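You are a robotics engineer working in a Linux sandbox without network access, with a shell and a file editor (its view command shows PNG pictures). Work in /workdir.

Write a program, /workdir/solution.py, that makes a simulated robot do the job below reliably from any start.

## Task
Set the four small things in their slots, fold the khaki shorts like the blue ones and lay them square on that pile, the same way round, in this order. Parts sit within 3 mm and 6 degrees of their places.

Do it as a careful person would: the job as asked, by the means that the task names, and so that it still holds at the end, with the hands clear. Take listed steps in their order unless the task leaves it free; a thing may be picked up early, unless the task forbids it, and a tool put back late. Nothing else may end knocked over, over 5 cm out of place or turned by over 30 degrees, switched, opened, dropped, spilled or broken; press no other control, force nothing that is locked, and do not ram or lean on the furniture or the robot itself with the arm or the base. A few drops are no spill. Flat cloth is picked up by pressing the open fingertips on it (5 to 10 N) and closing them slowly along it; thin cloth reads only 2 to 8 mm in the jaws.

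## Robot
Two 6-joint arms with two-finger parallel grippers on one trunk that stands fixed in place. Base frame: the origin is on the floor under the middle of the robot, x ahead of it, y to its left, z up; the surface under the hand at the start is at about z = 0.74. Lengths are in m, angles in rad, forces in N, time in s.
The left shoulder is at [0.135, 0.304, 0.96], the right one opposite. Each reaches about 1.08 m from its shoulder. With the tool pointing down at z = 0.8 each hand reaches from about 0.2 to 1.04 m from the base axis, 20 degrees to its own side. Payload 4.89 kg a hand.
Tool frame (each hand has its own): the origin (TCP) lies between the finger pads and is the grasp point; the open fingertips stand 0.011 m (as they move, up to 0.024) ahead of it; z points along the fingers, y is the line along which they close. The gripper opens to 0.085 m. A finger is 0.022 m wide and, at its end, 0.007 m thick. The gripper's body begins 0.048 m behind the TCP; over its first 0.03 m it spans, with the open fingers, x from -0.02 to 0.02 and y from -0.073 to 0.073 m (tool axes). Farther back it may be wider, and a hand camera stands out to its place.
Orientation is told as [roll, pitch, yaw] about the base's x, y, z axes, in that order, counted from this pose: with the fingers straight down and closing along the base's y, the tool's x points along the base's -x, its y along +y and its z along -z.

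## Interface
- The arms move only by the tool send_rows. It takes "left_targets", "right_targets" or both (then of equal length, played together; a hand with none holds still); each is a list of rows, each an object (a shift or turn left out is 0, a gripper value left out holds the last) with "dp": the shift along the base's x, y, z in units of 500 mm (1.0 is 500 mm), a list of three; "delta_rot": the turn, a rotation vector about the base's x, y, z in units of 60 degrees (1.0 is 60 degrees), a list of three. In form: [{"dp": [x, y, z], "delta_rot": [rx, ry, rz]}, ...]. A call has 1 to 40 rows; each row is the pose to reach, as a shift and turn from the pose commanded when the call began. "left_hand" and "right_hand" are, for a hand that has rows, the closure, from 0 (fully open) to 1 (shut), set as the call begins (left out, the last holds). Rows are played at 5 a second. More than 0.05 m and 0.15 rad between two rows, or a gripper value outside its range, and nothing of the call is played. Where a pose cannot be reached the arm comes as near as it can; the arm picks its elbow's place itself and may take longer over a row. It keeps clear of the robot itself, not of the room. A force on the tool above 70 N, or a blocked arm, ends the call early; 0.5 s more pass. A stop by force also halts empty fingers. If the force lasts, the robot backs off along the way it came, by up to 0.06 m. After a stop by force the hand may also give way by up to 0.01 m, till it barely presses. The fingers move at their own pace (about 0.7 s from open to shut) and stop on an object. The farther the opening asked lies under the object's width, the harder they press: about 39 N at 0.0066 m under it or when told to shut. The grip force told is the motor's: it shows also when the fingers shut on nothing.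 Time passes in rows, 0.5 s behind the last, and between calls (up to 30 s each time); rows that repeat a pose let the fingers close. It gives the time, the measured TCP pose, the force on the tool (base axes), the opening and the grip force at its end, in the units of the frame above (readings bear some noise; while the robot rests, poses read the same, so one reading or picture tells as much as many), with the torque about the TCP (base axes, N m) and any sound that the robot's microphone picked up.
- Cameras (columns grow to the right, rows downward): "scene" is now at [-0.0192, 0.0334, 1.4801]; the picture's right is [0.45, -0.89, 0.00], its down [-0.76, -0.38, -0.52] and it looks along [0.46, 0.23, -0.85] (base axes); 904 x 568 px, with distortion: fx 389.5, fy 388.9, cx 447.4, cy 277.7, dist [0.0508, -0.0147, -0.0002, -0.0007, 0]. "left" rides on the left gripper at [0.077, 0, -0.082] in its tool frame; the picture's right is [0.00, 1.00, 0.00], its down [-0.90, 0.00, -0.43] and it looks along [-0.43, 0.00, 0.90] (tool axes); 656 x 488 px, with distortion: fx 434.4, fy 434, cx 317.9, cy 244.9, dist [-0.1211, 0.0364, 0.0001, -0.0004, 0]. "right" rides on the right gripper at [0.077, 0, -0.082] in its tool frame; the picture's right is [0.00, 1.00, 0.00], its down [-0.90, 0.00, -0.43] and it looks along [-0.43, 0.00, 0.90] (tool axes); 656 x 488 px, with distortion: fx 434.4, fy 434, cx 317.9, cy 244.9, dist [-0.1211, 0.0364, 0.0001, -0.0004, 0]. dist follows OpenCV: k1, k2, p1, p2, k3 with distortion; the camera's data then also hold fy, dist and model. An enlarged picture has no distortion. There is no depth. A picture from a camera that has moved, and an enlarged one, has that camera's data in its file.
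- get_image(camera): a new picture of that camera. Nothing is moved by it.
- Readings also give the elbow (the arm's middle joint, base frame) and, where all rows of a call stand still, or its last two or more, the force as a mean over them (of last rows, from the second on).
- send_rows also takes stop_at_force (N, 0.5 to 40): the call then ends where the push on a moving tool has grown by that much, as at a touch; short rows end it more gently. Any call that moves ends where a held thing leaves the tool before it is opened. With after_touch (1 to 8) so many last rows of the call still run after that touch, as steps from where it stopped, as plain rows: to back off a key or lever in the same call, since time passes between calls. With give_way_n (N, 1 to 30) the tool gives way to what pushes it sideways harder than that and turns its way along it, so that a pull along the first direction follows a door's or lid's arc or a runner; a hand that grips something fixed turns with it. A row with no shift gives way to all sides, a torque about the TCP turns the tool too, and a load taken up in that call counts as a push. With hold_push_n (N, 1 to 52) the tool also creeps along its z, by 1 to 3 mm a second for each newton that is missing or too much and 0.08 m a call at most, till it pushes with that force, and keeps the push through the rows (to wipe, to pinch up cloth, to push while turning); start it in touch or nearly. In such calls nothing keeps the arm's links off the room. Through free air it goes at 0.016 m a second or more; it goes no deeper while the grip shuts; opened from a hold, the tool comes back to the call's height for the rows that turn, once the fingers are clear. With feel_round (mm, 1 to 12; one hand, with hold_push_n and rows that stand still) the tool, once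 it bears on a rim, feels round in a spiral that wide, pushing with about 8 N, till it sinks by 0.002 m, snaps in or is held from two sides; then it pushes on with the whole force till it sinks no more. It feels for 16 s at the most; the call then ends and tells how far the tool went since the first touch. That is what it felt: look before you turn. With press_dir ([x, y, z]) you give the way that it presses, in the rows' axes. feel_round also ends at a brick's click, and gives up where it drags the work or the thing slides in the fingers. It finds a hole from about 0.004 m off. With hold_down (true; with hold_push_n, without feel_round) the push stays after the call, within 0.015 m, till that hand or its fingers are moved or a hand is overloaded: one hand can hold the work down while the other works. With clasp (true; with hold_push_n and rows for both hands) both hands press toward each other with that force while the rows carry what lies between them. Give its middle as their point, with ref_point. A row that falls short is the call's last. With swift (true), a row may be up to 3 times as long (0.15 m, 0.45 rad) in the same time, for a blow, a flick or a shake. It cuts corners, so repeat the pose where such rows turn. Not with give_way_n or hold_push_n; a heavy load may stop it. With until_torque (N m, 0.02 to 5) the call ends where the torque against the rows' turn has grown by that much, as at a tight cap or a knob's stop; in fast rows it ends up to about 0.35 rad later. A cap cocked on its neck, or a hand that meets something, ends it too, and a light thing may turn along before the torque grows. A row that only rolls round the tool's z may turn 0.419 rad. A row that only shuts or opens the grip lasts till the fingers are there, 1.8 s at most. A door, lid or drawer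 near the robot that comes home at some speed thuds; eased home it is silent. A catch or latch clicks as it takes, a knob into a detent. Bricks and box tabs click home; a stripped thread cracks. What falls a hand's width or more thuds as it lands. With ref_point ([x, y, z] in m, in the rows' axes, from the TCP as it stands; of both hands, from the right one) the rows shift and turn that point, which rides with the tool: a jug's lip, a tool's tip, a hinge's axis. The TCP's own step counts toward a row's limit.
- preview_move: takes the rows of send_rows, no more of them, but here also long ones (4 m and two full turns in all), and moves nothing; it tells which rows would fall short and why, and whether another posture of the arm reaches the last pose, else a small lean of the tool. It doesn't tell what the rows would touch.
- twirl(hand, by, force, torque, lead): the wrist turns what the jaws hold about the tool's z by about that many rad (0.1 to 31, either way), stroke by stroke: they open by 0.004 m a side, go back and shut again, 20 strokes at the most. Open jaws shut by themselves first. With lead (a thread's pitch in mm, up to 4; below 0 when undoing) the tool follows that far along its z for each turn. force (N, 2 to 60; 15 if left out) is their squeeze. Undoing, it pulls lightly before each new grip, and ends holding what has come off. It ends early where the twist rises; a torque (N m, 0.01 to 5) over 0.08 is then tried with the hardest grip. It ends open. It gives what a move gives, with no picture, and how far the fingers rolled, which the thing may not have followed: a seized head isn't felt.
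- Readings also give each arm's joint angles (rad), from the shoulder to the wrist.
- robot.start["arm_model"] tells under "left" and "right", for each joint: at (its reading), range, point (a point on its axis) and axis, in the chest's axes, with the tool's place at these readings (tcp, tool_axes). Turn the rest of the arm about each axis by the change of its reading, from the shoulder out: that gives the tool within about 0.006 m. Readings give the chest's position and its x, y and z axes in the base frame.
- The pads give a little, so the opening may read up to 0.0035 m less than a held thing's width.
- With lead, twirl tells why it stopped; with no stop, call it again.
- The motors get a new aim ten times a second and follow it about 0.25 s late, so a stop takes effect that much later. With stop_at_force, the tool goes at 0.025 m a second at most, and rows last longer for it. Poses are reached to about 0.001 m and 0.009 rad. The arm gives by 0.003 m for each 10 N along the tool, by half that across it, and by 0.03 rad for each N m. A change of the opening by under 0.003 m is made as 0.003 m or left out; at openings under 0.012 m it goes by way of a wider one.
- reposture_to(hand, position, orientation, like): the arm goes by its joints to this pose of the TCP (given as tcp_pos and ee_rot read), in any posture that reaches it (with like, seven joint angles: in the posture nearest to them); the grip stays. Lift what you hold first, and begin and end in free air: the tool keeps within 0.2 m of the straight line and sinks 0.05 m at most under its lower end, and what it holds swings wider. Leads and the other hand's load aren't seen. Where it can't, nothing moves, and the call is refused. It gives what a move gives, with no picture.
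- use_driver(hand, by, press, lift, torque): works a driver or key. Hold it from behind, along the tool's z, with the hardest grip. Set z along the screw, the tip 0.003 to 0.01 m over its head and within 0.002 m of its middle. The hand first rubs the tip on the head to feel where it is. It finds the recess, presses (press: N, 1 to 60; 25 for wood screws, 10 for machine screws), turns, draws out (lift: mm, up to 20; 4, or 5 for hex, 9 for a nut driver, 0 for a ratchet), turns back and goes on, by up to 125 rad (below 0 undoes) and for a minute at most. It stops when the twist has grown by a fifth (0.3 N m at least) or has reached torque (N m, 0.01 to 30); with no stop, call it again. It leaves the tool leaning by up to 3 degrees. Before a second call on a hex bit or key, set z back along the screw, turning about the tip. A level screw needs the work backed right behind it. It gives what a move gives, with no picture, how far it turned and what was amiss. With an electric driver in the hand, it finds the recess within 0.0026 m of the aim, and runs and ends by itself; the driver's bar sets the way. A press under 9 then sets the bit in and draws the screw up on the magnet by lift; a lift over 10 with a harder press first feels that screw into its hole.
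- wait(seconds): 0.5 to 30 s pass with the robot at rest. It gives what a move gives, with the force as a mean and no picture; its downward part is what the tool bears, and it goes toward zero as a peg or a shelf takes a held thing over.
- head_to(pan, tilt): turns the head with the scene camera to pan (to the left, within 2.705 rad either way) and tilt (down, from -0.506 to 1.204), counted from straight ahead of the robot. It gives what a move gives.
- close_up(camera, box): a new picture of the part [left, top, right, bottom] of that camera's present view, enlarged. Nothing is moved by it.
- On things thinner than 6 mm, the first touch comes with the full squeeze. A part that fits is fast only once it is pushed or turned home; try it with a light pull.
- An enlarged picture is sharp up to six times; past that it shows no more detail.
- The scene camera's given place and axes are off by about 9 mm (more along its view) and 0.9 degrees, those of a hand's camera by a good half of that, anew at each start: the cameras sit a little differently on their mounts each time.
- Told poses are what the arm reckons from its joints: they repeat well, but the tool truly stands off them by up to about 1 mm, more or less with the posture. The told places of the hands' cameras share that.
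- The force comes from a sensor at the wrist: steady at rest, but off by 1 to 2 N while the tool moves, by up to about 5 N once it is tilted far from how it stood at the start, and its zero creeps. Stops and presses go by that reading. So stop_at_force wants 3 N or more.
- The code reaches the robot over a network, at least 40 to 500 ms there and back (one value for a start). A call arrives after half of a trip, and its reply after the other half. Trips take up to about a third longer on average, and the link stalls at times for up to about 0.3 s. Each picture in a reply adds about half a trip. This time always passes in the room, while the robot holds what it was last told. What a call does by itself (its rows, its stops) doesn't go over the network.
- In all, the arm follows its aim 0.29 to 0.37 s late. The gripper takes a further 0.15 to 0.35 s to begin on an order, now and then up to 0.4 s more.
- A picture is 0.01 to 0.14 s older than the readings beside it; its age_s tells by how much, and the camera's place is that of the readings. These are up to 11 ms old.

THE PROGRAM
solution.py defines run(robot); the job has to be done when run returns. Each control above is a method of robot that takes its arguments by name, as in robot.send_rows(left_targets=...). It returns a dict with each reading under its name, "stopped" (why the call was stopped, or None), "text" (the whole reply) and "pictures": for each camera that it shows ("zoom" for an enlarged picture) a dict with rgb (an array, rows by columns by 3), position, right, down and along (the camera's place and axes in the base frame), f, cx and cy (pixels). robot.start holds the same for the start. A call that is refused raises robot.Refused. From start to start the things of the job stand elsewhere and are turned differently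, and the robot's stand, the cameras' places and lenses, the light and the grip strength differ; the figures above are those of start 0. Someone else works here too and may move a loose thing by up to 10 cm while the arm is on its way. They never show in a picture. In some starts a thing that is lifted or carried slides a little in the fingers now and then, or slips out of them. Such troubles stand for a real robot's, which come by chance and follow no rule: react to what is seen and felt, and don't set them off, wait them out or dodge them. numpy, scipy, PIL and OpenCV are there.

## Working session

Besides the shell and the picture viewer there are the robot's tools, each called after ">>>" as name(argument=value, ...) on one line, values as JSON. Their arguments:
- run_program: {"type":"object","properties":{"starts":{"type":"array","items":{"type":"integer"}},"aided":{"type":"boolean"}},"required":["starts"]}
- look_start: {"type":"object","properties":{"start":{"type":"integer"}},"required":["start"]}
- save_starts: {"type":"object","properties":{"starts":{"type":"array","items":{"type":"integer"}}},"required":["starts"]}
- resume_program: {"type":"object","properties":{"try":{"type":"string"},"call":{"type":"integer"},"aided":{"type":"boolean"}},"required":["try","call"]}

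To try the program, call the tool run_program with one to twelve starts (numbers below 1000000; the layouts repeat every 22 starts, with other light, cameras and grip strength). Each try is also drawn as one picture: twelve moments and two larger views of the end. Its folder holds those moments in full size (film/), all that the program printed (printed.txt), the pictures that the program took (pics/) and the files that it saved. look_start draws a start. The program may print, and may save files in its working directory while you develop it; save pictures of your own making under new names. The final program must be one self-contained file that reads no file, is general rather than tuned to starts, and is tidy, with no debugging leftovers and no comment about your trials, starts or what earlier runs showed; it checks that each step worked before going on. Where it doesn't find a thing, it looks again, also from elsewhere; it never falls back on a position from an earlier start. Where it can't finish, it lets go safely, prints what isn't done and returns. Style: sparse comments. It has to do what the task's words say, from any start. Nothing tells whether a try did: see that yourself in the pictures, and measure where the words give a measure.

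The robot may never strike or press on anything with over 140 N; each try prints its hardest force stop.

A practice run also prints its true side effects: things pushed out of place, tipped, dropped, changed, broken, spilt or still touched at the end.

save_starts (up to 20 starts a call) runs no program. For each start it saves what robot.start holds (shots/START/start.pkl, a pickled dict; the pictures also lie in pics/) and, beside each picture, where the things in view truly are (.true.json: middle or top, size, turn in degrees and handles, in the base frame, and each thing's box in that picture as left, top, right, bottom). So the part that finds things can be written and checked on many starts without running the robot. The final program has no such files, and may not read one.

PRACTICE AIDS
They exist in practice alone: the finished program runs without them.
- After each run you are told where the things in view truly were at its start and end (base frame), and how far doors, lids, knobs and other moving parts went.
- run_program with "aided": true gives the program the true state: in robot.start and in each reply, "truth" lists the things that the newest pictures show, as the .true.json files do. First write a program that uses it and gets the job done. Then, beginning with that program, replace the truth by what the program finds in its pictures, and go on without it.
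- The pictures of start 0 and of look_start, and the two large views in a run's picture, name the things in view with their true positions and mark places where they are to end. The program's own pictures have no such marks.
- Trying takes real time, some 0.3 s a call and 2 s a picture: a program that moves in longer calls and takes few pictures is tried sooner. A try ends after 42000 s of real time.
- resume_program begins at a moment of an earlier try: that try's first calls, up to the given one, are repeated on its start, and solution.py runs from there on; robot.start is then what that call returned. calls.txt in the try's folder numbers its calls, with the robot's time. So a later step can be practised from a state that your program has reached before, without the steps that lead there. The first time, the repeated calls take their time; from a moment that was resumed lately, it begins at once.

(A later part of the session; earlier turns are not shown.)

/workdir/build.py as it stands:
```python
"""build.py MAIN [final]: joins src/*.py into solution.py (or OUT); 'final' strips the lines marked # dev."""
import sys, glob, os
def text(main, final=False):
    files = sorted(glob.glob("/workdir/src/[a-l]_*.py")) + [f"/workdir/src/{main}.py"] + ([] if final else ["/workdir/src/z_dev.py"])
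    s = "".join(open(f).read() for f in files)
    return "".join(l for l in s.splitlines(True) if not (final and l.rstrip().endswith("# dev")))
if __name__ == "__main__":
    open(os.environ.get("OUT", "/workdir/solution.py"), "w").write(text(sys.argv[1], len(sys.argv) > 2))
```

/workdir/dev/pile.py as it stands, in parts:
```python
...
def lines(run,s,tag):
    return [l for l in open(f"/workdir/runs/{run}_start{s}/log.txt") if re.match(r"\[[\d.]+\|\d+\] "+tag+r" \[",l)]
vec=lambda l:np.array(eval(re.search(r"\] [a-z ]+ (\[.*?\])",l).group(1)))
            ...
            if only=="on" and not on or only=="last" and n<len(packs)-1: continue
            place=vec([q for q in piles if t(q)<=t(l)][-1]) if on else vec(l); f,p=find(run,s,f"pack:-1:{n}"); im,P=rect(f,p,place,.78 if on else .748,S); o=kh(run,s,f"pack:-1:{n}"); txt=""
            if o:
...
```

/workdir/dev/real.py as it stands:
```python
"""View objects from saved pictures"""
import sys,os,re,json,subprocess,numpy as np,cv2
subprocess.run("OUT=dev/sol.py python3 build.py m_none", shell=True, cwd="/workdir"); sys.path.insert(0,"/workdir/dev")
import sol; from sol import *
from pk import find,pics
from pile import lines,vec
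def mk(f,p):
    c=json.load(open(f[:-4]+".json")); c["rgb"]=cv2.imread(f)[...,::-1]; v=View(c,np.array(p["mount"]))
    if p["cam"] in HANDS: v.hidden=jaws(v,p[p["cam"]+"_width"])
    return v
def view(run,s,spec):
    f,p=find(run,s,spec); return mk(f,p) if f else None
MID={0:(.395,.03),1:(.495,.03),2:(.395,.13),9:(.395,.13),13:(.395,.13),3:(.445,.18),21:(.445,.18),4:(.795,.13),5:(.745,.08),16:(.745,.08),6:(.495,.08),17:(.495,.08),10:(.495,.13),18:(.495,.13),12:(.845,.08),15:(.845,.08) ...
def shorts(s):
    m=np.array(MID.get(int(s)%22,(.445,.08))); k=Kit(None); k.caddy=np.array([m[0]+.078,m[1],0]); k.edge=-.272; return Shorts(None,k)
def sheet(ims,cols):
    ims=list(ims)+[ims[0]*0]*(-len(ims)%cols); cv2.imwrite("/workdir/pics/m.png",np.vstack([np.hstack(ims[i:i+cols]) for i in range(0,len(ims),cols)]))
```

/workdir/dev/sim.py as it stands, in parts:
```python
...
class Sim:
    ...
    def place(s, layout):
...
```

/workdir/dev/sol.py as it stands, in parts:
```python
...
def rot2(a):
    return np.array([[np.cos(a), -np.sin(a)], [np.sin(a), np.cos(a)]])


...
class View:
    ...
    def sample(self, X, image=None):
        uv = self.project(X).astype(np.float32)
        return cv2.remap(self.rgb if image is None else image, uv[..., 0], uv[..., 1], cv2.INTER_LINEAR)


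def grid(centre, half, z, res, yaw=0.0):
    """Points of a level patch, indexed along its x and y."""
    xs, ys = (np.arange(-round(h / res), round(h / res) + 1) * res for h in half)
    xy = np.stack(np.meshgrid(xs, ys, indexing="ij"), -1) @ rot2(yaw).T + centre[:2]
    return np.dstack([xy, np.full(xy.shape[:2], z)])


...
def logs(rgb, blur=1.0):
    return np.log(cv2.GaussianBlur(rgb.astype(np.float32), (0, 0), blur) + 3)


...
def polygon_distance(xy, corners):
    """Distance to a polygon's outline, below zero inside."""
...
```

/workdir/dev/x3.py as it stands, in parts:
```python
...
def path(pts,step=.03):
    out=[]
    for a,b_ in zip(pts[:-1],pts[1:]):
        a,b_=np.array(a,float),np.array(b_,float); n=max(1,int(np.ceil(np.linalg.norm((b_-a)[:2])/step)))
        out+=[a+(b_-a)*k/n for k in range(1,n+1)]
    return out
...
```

View /workdir/pics/m.png

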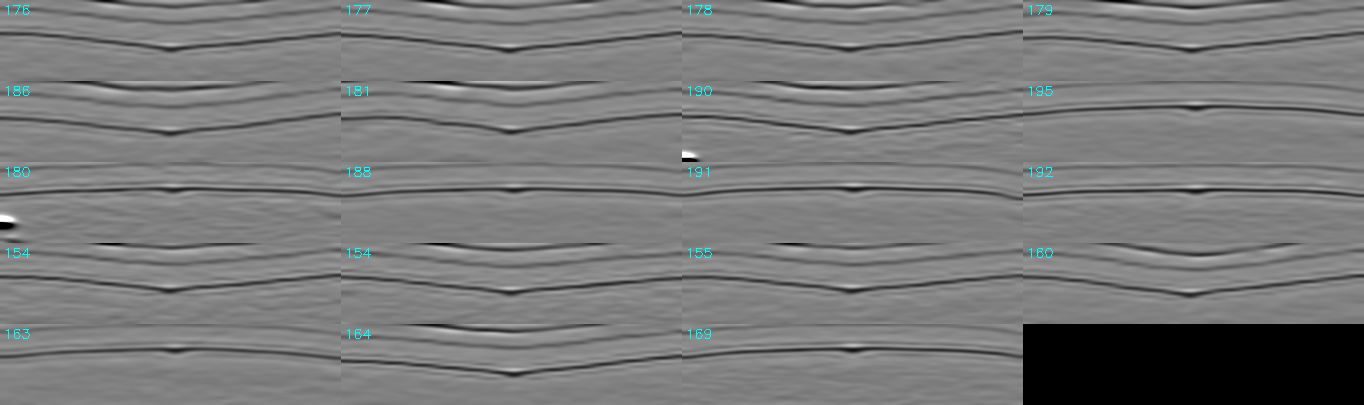

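```bash
cd /workdir; cat > /tmp/q.py <<'E'
import sys; sys.path.insert(0,"/workdir/dev")
from real import *
PANEL=np.array([[-0.11,0.125],[0.06,0.125],[0.06,0.0],[-0.11,-0.065]])
def creases(view,place,z):
    X=grid(place,(0.13,0.14),z,0.001,place[2])
    light=cv2.GaussianBlur(view.sample(X,logs(view.rgb,0.7)[...,1]),(0,0),1.5)
    inside=polygon_distance((X[...,:2]-place[:2])@rot2(place[2]),PANEL)<0
    g=np.hypot(*np.gradient(light))
    return g,inside&(view.sample(X,np.uint8(~view.hidden))>0)
ims=[]
for run,ss in (("020","176,177,179,186,190,195,188,191,192,178,180,181"),("015","160,169")):
  for s in ss.split(","):
    for n,l in enumerate(lines(run,s,"pack")):
        w=view(run,s,f"pack:-1:{n}"); g,i=creases(w,vec(l),.765+.032*n)
        print(s,n,np.round(1000*np.percentile(g[i],[90,97,99])).astype(int).tolist(),round(100*(g[i]>.02).mean(),1),end="; "); im=cv2.cvtColor(np.uint8(np.clip(g*5000*(.35+.65*i),0,255))[::-1,::-1],cv2.COLOR_GRAY2BGR); im=cv2.resize(im,(200,186),interpolation=cv2.INTER_AREA); cv2.putText(im,f"{s} {n}",(3,14),0,.45,(255,255,0),1); ims.append(im)
sheet(ims,7)
E
python3 /tmp/q.py
```

```text
176 0 [7, 10, 16] 0.6; 176 1 [10, 15, 19] 0.7; 177 0 [6, 8, 10] 0.0; 177 1 [8, 13, 18] 0.7; 179 0 [6, 8, 10] 0.1; 179 1 [7, 8, 10] 0.0; 186 0 [8, 11, 12] 0.0; 186 1 [9, 13, 16] 0.0; 190 0 [8, 13, 16] 0.4; 195 0 [6, 9, 10] 0.0; 195 1 [9, 11, 13] 0.0; 188 0 [7, 9, 11] 0.0; 188 1 [10, 15, 19] 0.8; 191 0 [7, 9, 11] 0.0; 191 1 [6, 9, 13] 0.2; 192 0 [8, 10, 12] 0.0; 178 0 [30, 46, 60] 19.8; 178 1 [31, 47, 61] 19.8; 180 0 [37, 59, 71] 20.8; 180 1 [35, 63, 80] 23.4; 181 0 [36, 53, 59] 18.8; 181 1 [16, 31, 53] 6.5; 160 0 [6, 8, 10] 0.0; 160 1 [10, 12, 14] 0.0; 169 0 [37, 58, 68] 23.4; 169 1 [15, 22, 43] 4.3; 
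```

View /workdir/pics/m.png

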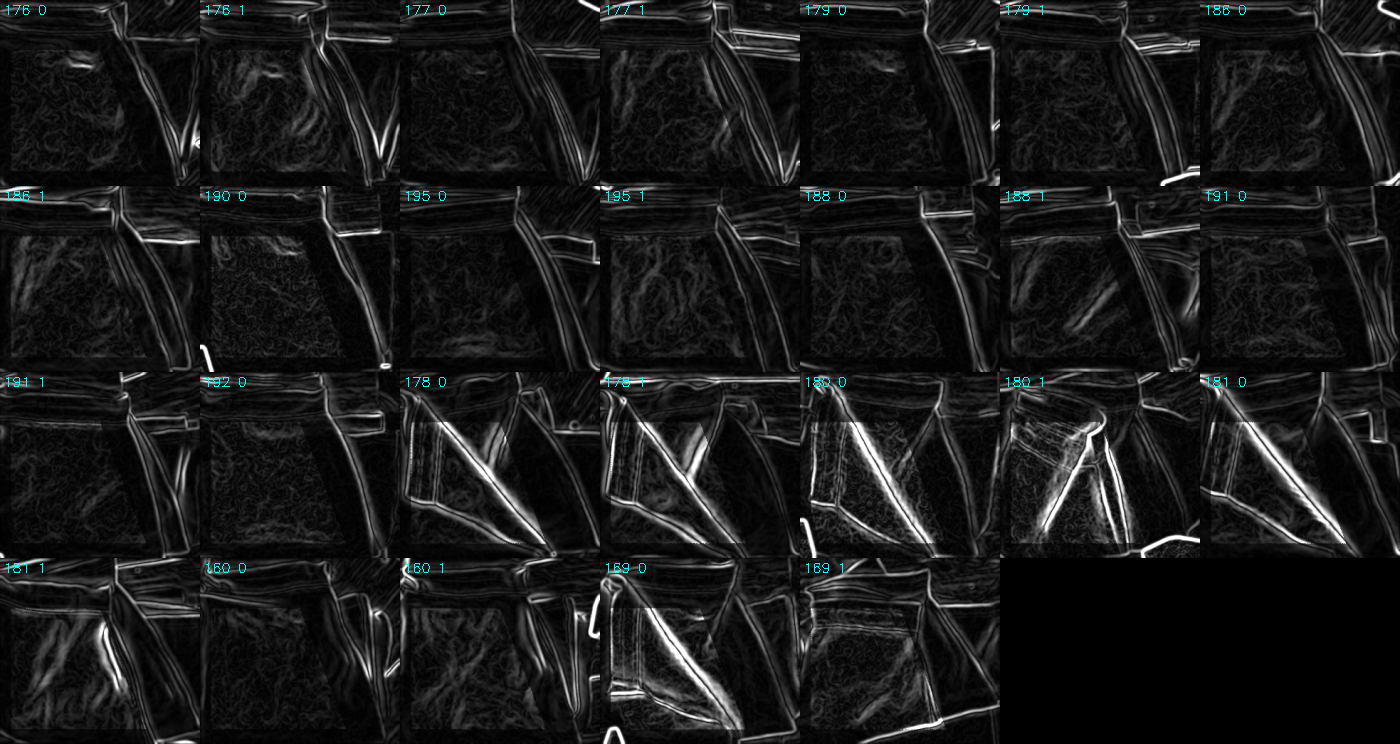

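```bash
cd /workdir && wc -l src/*.py && cat src/a_core.py
```

```text
  214 src/a_core.py
   79 src/b_vision.py
  180 src/c_partsee.py
  252 src/d_parts.py
  126 src/e_clothsee.py
  513 src/f_shorts.py
   27 src/m_dev1.py
   57 src/m_ghost.py
    4 src/m_none.py
   10 src/m_parts.py
   27 src/m_prev.py
   26 src/z_dev.py
 1515 total
"""Seats four small parts in their caddy, then folds the khaki shorts and lays them on the blue pile."""
from itertools import product

import cv2
import numpy as np
from scipy.ndimage import label
from scipy.optimize import least_squares
from scipy.spatial.transform import Rotation as Rot

HANDS = ("left", "right")
SIDE = {"left": 1, "right": -1}
OTHER = {"left": "right", "right": "left"}
SHOULDER = {"left": np.array([0.06, 0.42, 0.96]), "right": np.array([0.06, -0.42, 0.96])}
DOWN = np.diag([-1.0, 1.0, -1.0])
UP = np.array([0.0, 0.0, 1.0])
LENS = np.array([0.077, 0, -0.082])
LENS_AXES = np.array([[0, -0.902, -0.431], [1, 0, 0], [0, -0.431, 0.902]])
FAST = dict(step=0.12, swing=0.36)
TABLE = 0.74


class Trouble(Exception):
    pass


# ---------------------------------------------------------------- geometry

def unit(v):
    return np.asarray(v) / np.linalg.norm(v)


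def rot2(a):
    return np.array([[np.cos(a), -np.sin(a)], [np.sin(a), np.cos(a)]])


def heading(v):
    return np.arctan2(v[1], v[0])


def at(xy, z):
    return np.array([xy[0], xy[1], z])


def turn(v):
    return Rot.from_rotvec(v).as_matrix()


def spin(a):
    return turn([0, 0, a])


def rotvec(R):
    return Rot.from_matrix(R).as_rotvec()


def angle(Ra, Rb):
    return np.linalg.norm(rotvec(Rb @ Ra.T))


def blend(Ra, Rb, s):
    return turn(rotvec(Rb @ Ra.T) * s) @ Ra


def aim(azimuth, tilt=0.0, roll=0.0):
    """Tool axes with the fingers tilted from straight down toward an azimuth."""
    return spin(azimuth) @ turn([0, -tilt, 0]) @ DOWN @ spin(roll)


def fingertip(width):
    return np.interp(width, [0.02, 0.043, 0.06, 0.075, 0.085], [0.025, 0.0235, 0.0205, 0.016, 0.012])


def closure(width):
    return float(np.clip(1 - width / 0.085, 0, 1))


def posture(h, p, R):
    """The arm's stretch (0.817 at most), azimuth and last joint's angle at a pose."""
    w = np.asarray(p) - 0.242 * R[:, 2] - SHOULDER[h]
    azimuth = heading(w) + SIDE[h] * np.arcsin(min(1, 0.134 / np.hypot(w[0], w[1])))
    axis = unit(np.cross(R[:, 2], [-np.sin(azimuth), np.cos(azimuth), 1e-6]))
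    w = w - 0.1 * axis
    return np.hypot(w[:2] @ rot2(azimuth)[:, 0], w[2]), azimuth, np.arctan2(np.cross(axis, R[:, 0]) @ R[:, 2], -axis @ R[:, 0])


def outward(azimuth, a):
    return turn(a * np.array([np.sin(azimuth), -np.cos(azimuth), 0]))


def leaned(h, p, R):
    """R, leaned outward as far as the arm needs to reach p."""
    azimuth = posture(h, p, R)[1]
    return min((outward(azimuth, a) @ R for a in np.arange(0, 1.5, 0.04)), key=lambda Q: max(0.8, posture(h, p, Q)[0]))


def pitched(h, p, R):
    """R, turned about the line along which the jaws close as far as the arm needs to reach p."""
    return min((R @ turn([0, a, 0]) for a in sorted(np.arange(-0.8, 0.81, 0.04), key=abs)), key=lambda Q: max(0.8, posture(h, p, Q)[0]))


def nearest(h, p, R, limit=0.803):
    """The pose, leaned and then drawn in toward the shoulder till the arm reaches it."""
    Q = leaned(h, p, R)
    while posture(h, p, Q)[0] > limit:
        p = p - 0.002 * unit(at(p - SHOULDER[h], 0))
    return p, Q


def reaches(h, p, R):
    stretch, _, wrist = posture(h, p, R)
    return 0.2 < stretch <= 0.803 and abs(wrist) < 2.8


def eye(h, target, distance, swivel=0.0, slant=0.44):
    """A pose from which the hand's camera looks at a point."""
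    azimuth = heading(target - SHOULDER[h])
    poses = []
    for a in np.arange(0, 1.2, 0.04):
        R = outward(azimuth, a) @ aim(azimuth + swivel, slant - 0.44)
        poses.append((target - R @ (LENS + distance * LENS_AXES[:, 2]), R))
    return min(poses, key=lambda pose: max(0.79, posture(h, *pose)[0]))


def parked(h):
    return np.array([0.42, 0.6 * SIDE[h], 1.13]), aim(0.3 * SIDE[h])


# ---------------------------------------------------------------- the robot

class Bot:
    def __init__(self, robot):
        self.robot = robot
        self.state = dict(robot.start)
        self.pose = {h: self.measured(h) for h in HANDS}
        self.mount = {camera: np.zeros(6) for camera in HANDS + ("scene",)}

    def measured(self, h):
        return np.array(self.state[h + "_tcp_pos"], float), Rot.from_euler("xyz", self.state[h + "_ee_rot"]).as_matrix() @ DOWN

    def width(self, h):
        return self.state[h + "_width"]

    def call(self, name, **args):
        self.state.update(getattr(self.robot, name)(**args))
        return self.state

    def look(self, camera):
        view = View(self.call("get_image", camera=camera)["pictures"][camera], self.mount[camera])
        if camera in HANDS:
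            view.hidden = jaws(view, self.width(camera))
        trace(self, "pic", camera)  # dev
        return view

    def rows(self, h, start, goal, step, swing, least=1):
        """Poses from start to goal; a long roll goes the way that the last joint allows."""
        (p, R), (q, Q) = start, goal
        a, b = posture(h, p, R)[2], posture(h, q, Q)[2]
        if abs(b - a) < 2.5:
            a = b = 0
        R, Q = R @ spin(a), Q @ spin(b)
        n = int(max(least, np.ceil(max(np.linalg.norm(q - p) / step, (angle(R, Q) + abs(b - a)) / swing) - 1e-6)))
        return [(p + (q - p) * s, blend(R, Q, s) @ spin(-a - (b - a) * s)) for s in np.arange(1, n + 1) / n]

    def move(self, *stops, step=0.045, swing=0.14, rows=1, rest=0, grip=None, **options):
        """Takes the hands through the stops, each a dict of poses. Returns why it was stopped, if it was."""
        paths = {h: [self.pose[h]] for h in HANDS if h in stops[0]}
        for stop in stops:
            legs = lambda n: {h: self.rows(h, paths[h][-1], stop[h], step, swing, n) for h in paths}
            for h, leg in legs(max(map(len, legs(stop.get("rows", rows)).values()))).items():
                paths[h] += leg
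        return self.play({h: path[1:] + path[-1:] * rest for h, path in paths.items()}, grip, **options)

    def row(self, h, p, R):
        p0, R0 = self.pose[h]
        return {"dp": ((p - p0) / 0.5).tolist(), "delta_rot": (rotvec(R @ R0.T) / (np.pi / 3)).tolist()}

    def preview(self, *stops):
        return self.robot.preview_move(**{h + "_targets": [self.row(h, *stop[h]) for stop in stops] for h in stops[0]})["text"]

    def clear(self, h, p, R):
        """Whether the arm gets to a pose without meeting the robot itself."""
        return "would meet" not in self.preview({h: (p, R @ spin(posture(h, p, R)[2]))})

    def play(self, paths, grip=None, **options):
        """Sends the rows. A row that falls short ends a call; if it was nearly reached, the rest is sent anew."""
        stopped = None
        while all(paths.values()) and not stopped:
            count = min(next((i for i, (_, R) in enumerate(path[:40]) if angle(self.pose[h][1], R) > 2.8), min(len(path), 40)) for h, path in paths.items())
            args = {h + "_hand": closure(width) for h, width in (grip or {}).items()}
            for h, path in paths.items():
                args[h + "_targets"] = [self.row(h, *pose) for pose in path[:count]]
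                if any(np.linalg.norm(p - q) > 0.049 or angle(Q, R) > 0.147 for (q, Q), (p, R) in zip([self.pose[h]] + path, path[:count])):
                    args["swift"] = True
            stopped = self.call("send_rows", **args, **options)["stopped"]
            got = {h: self.measured(h) for h in paths}
            misses = np.max([[max(np.linalg.norm(p - got[h][0]), 0.1 * angle(R, got[h][1])) for p, R in path[:count]] for h, path in paths.items()], 0)
            arrived = misses[-1] < 0.008 and not stopped and "hold_push_n" not in options
            self.pose.update({h: path[count - 1] for h, path in paths.items()} if arrived else got)
            if not (arrived or stopped or options):
                count, stopped = 1 + misses.argmin(), "out of reach" if misses.min() > 0.04 else None
                trace(self, "ASTRAY", count, len(misses), misses.min(), self.state["text"][self.state["text"].find("short") - 30:][:200].replace("\n", " "))  # dev
            elif "short" in self.state["text"].replace("shorts", ""): trace(self, "SHORT", self.state["text"][self.state["text"].find("short") - 30:][:200].replace("\n", " "))  # dev
            if stopped and "stop_at_force" not in options: trace(self, "STOPPED", stopped)  # dev
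            paths, grip = {h: path[count:] for h, path in paths.items()}, None
        return stopped

    def go(self, h, *poses, grip=None, **options):
        return self.move(*({h: pose} for pose in poses), grip=None if grip is None else {h: grip}, **options)

    def shifted(self, h, by):
        return self.pose[h][0] + by, self.pose[h][1]

    def jaw(self, h, width, **options):
        return self.go(h, self.pose[h], grip=width, rows=3, **options)
```

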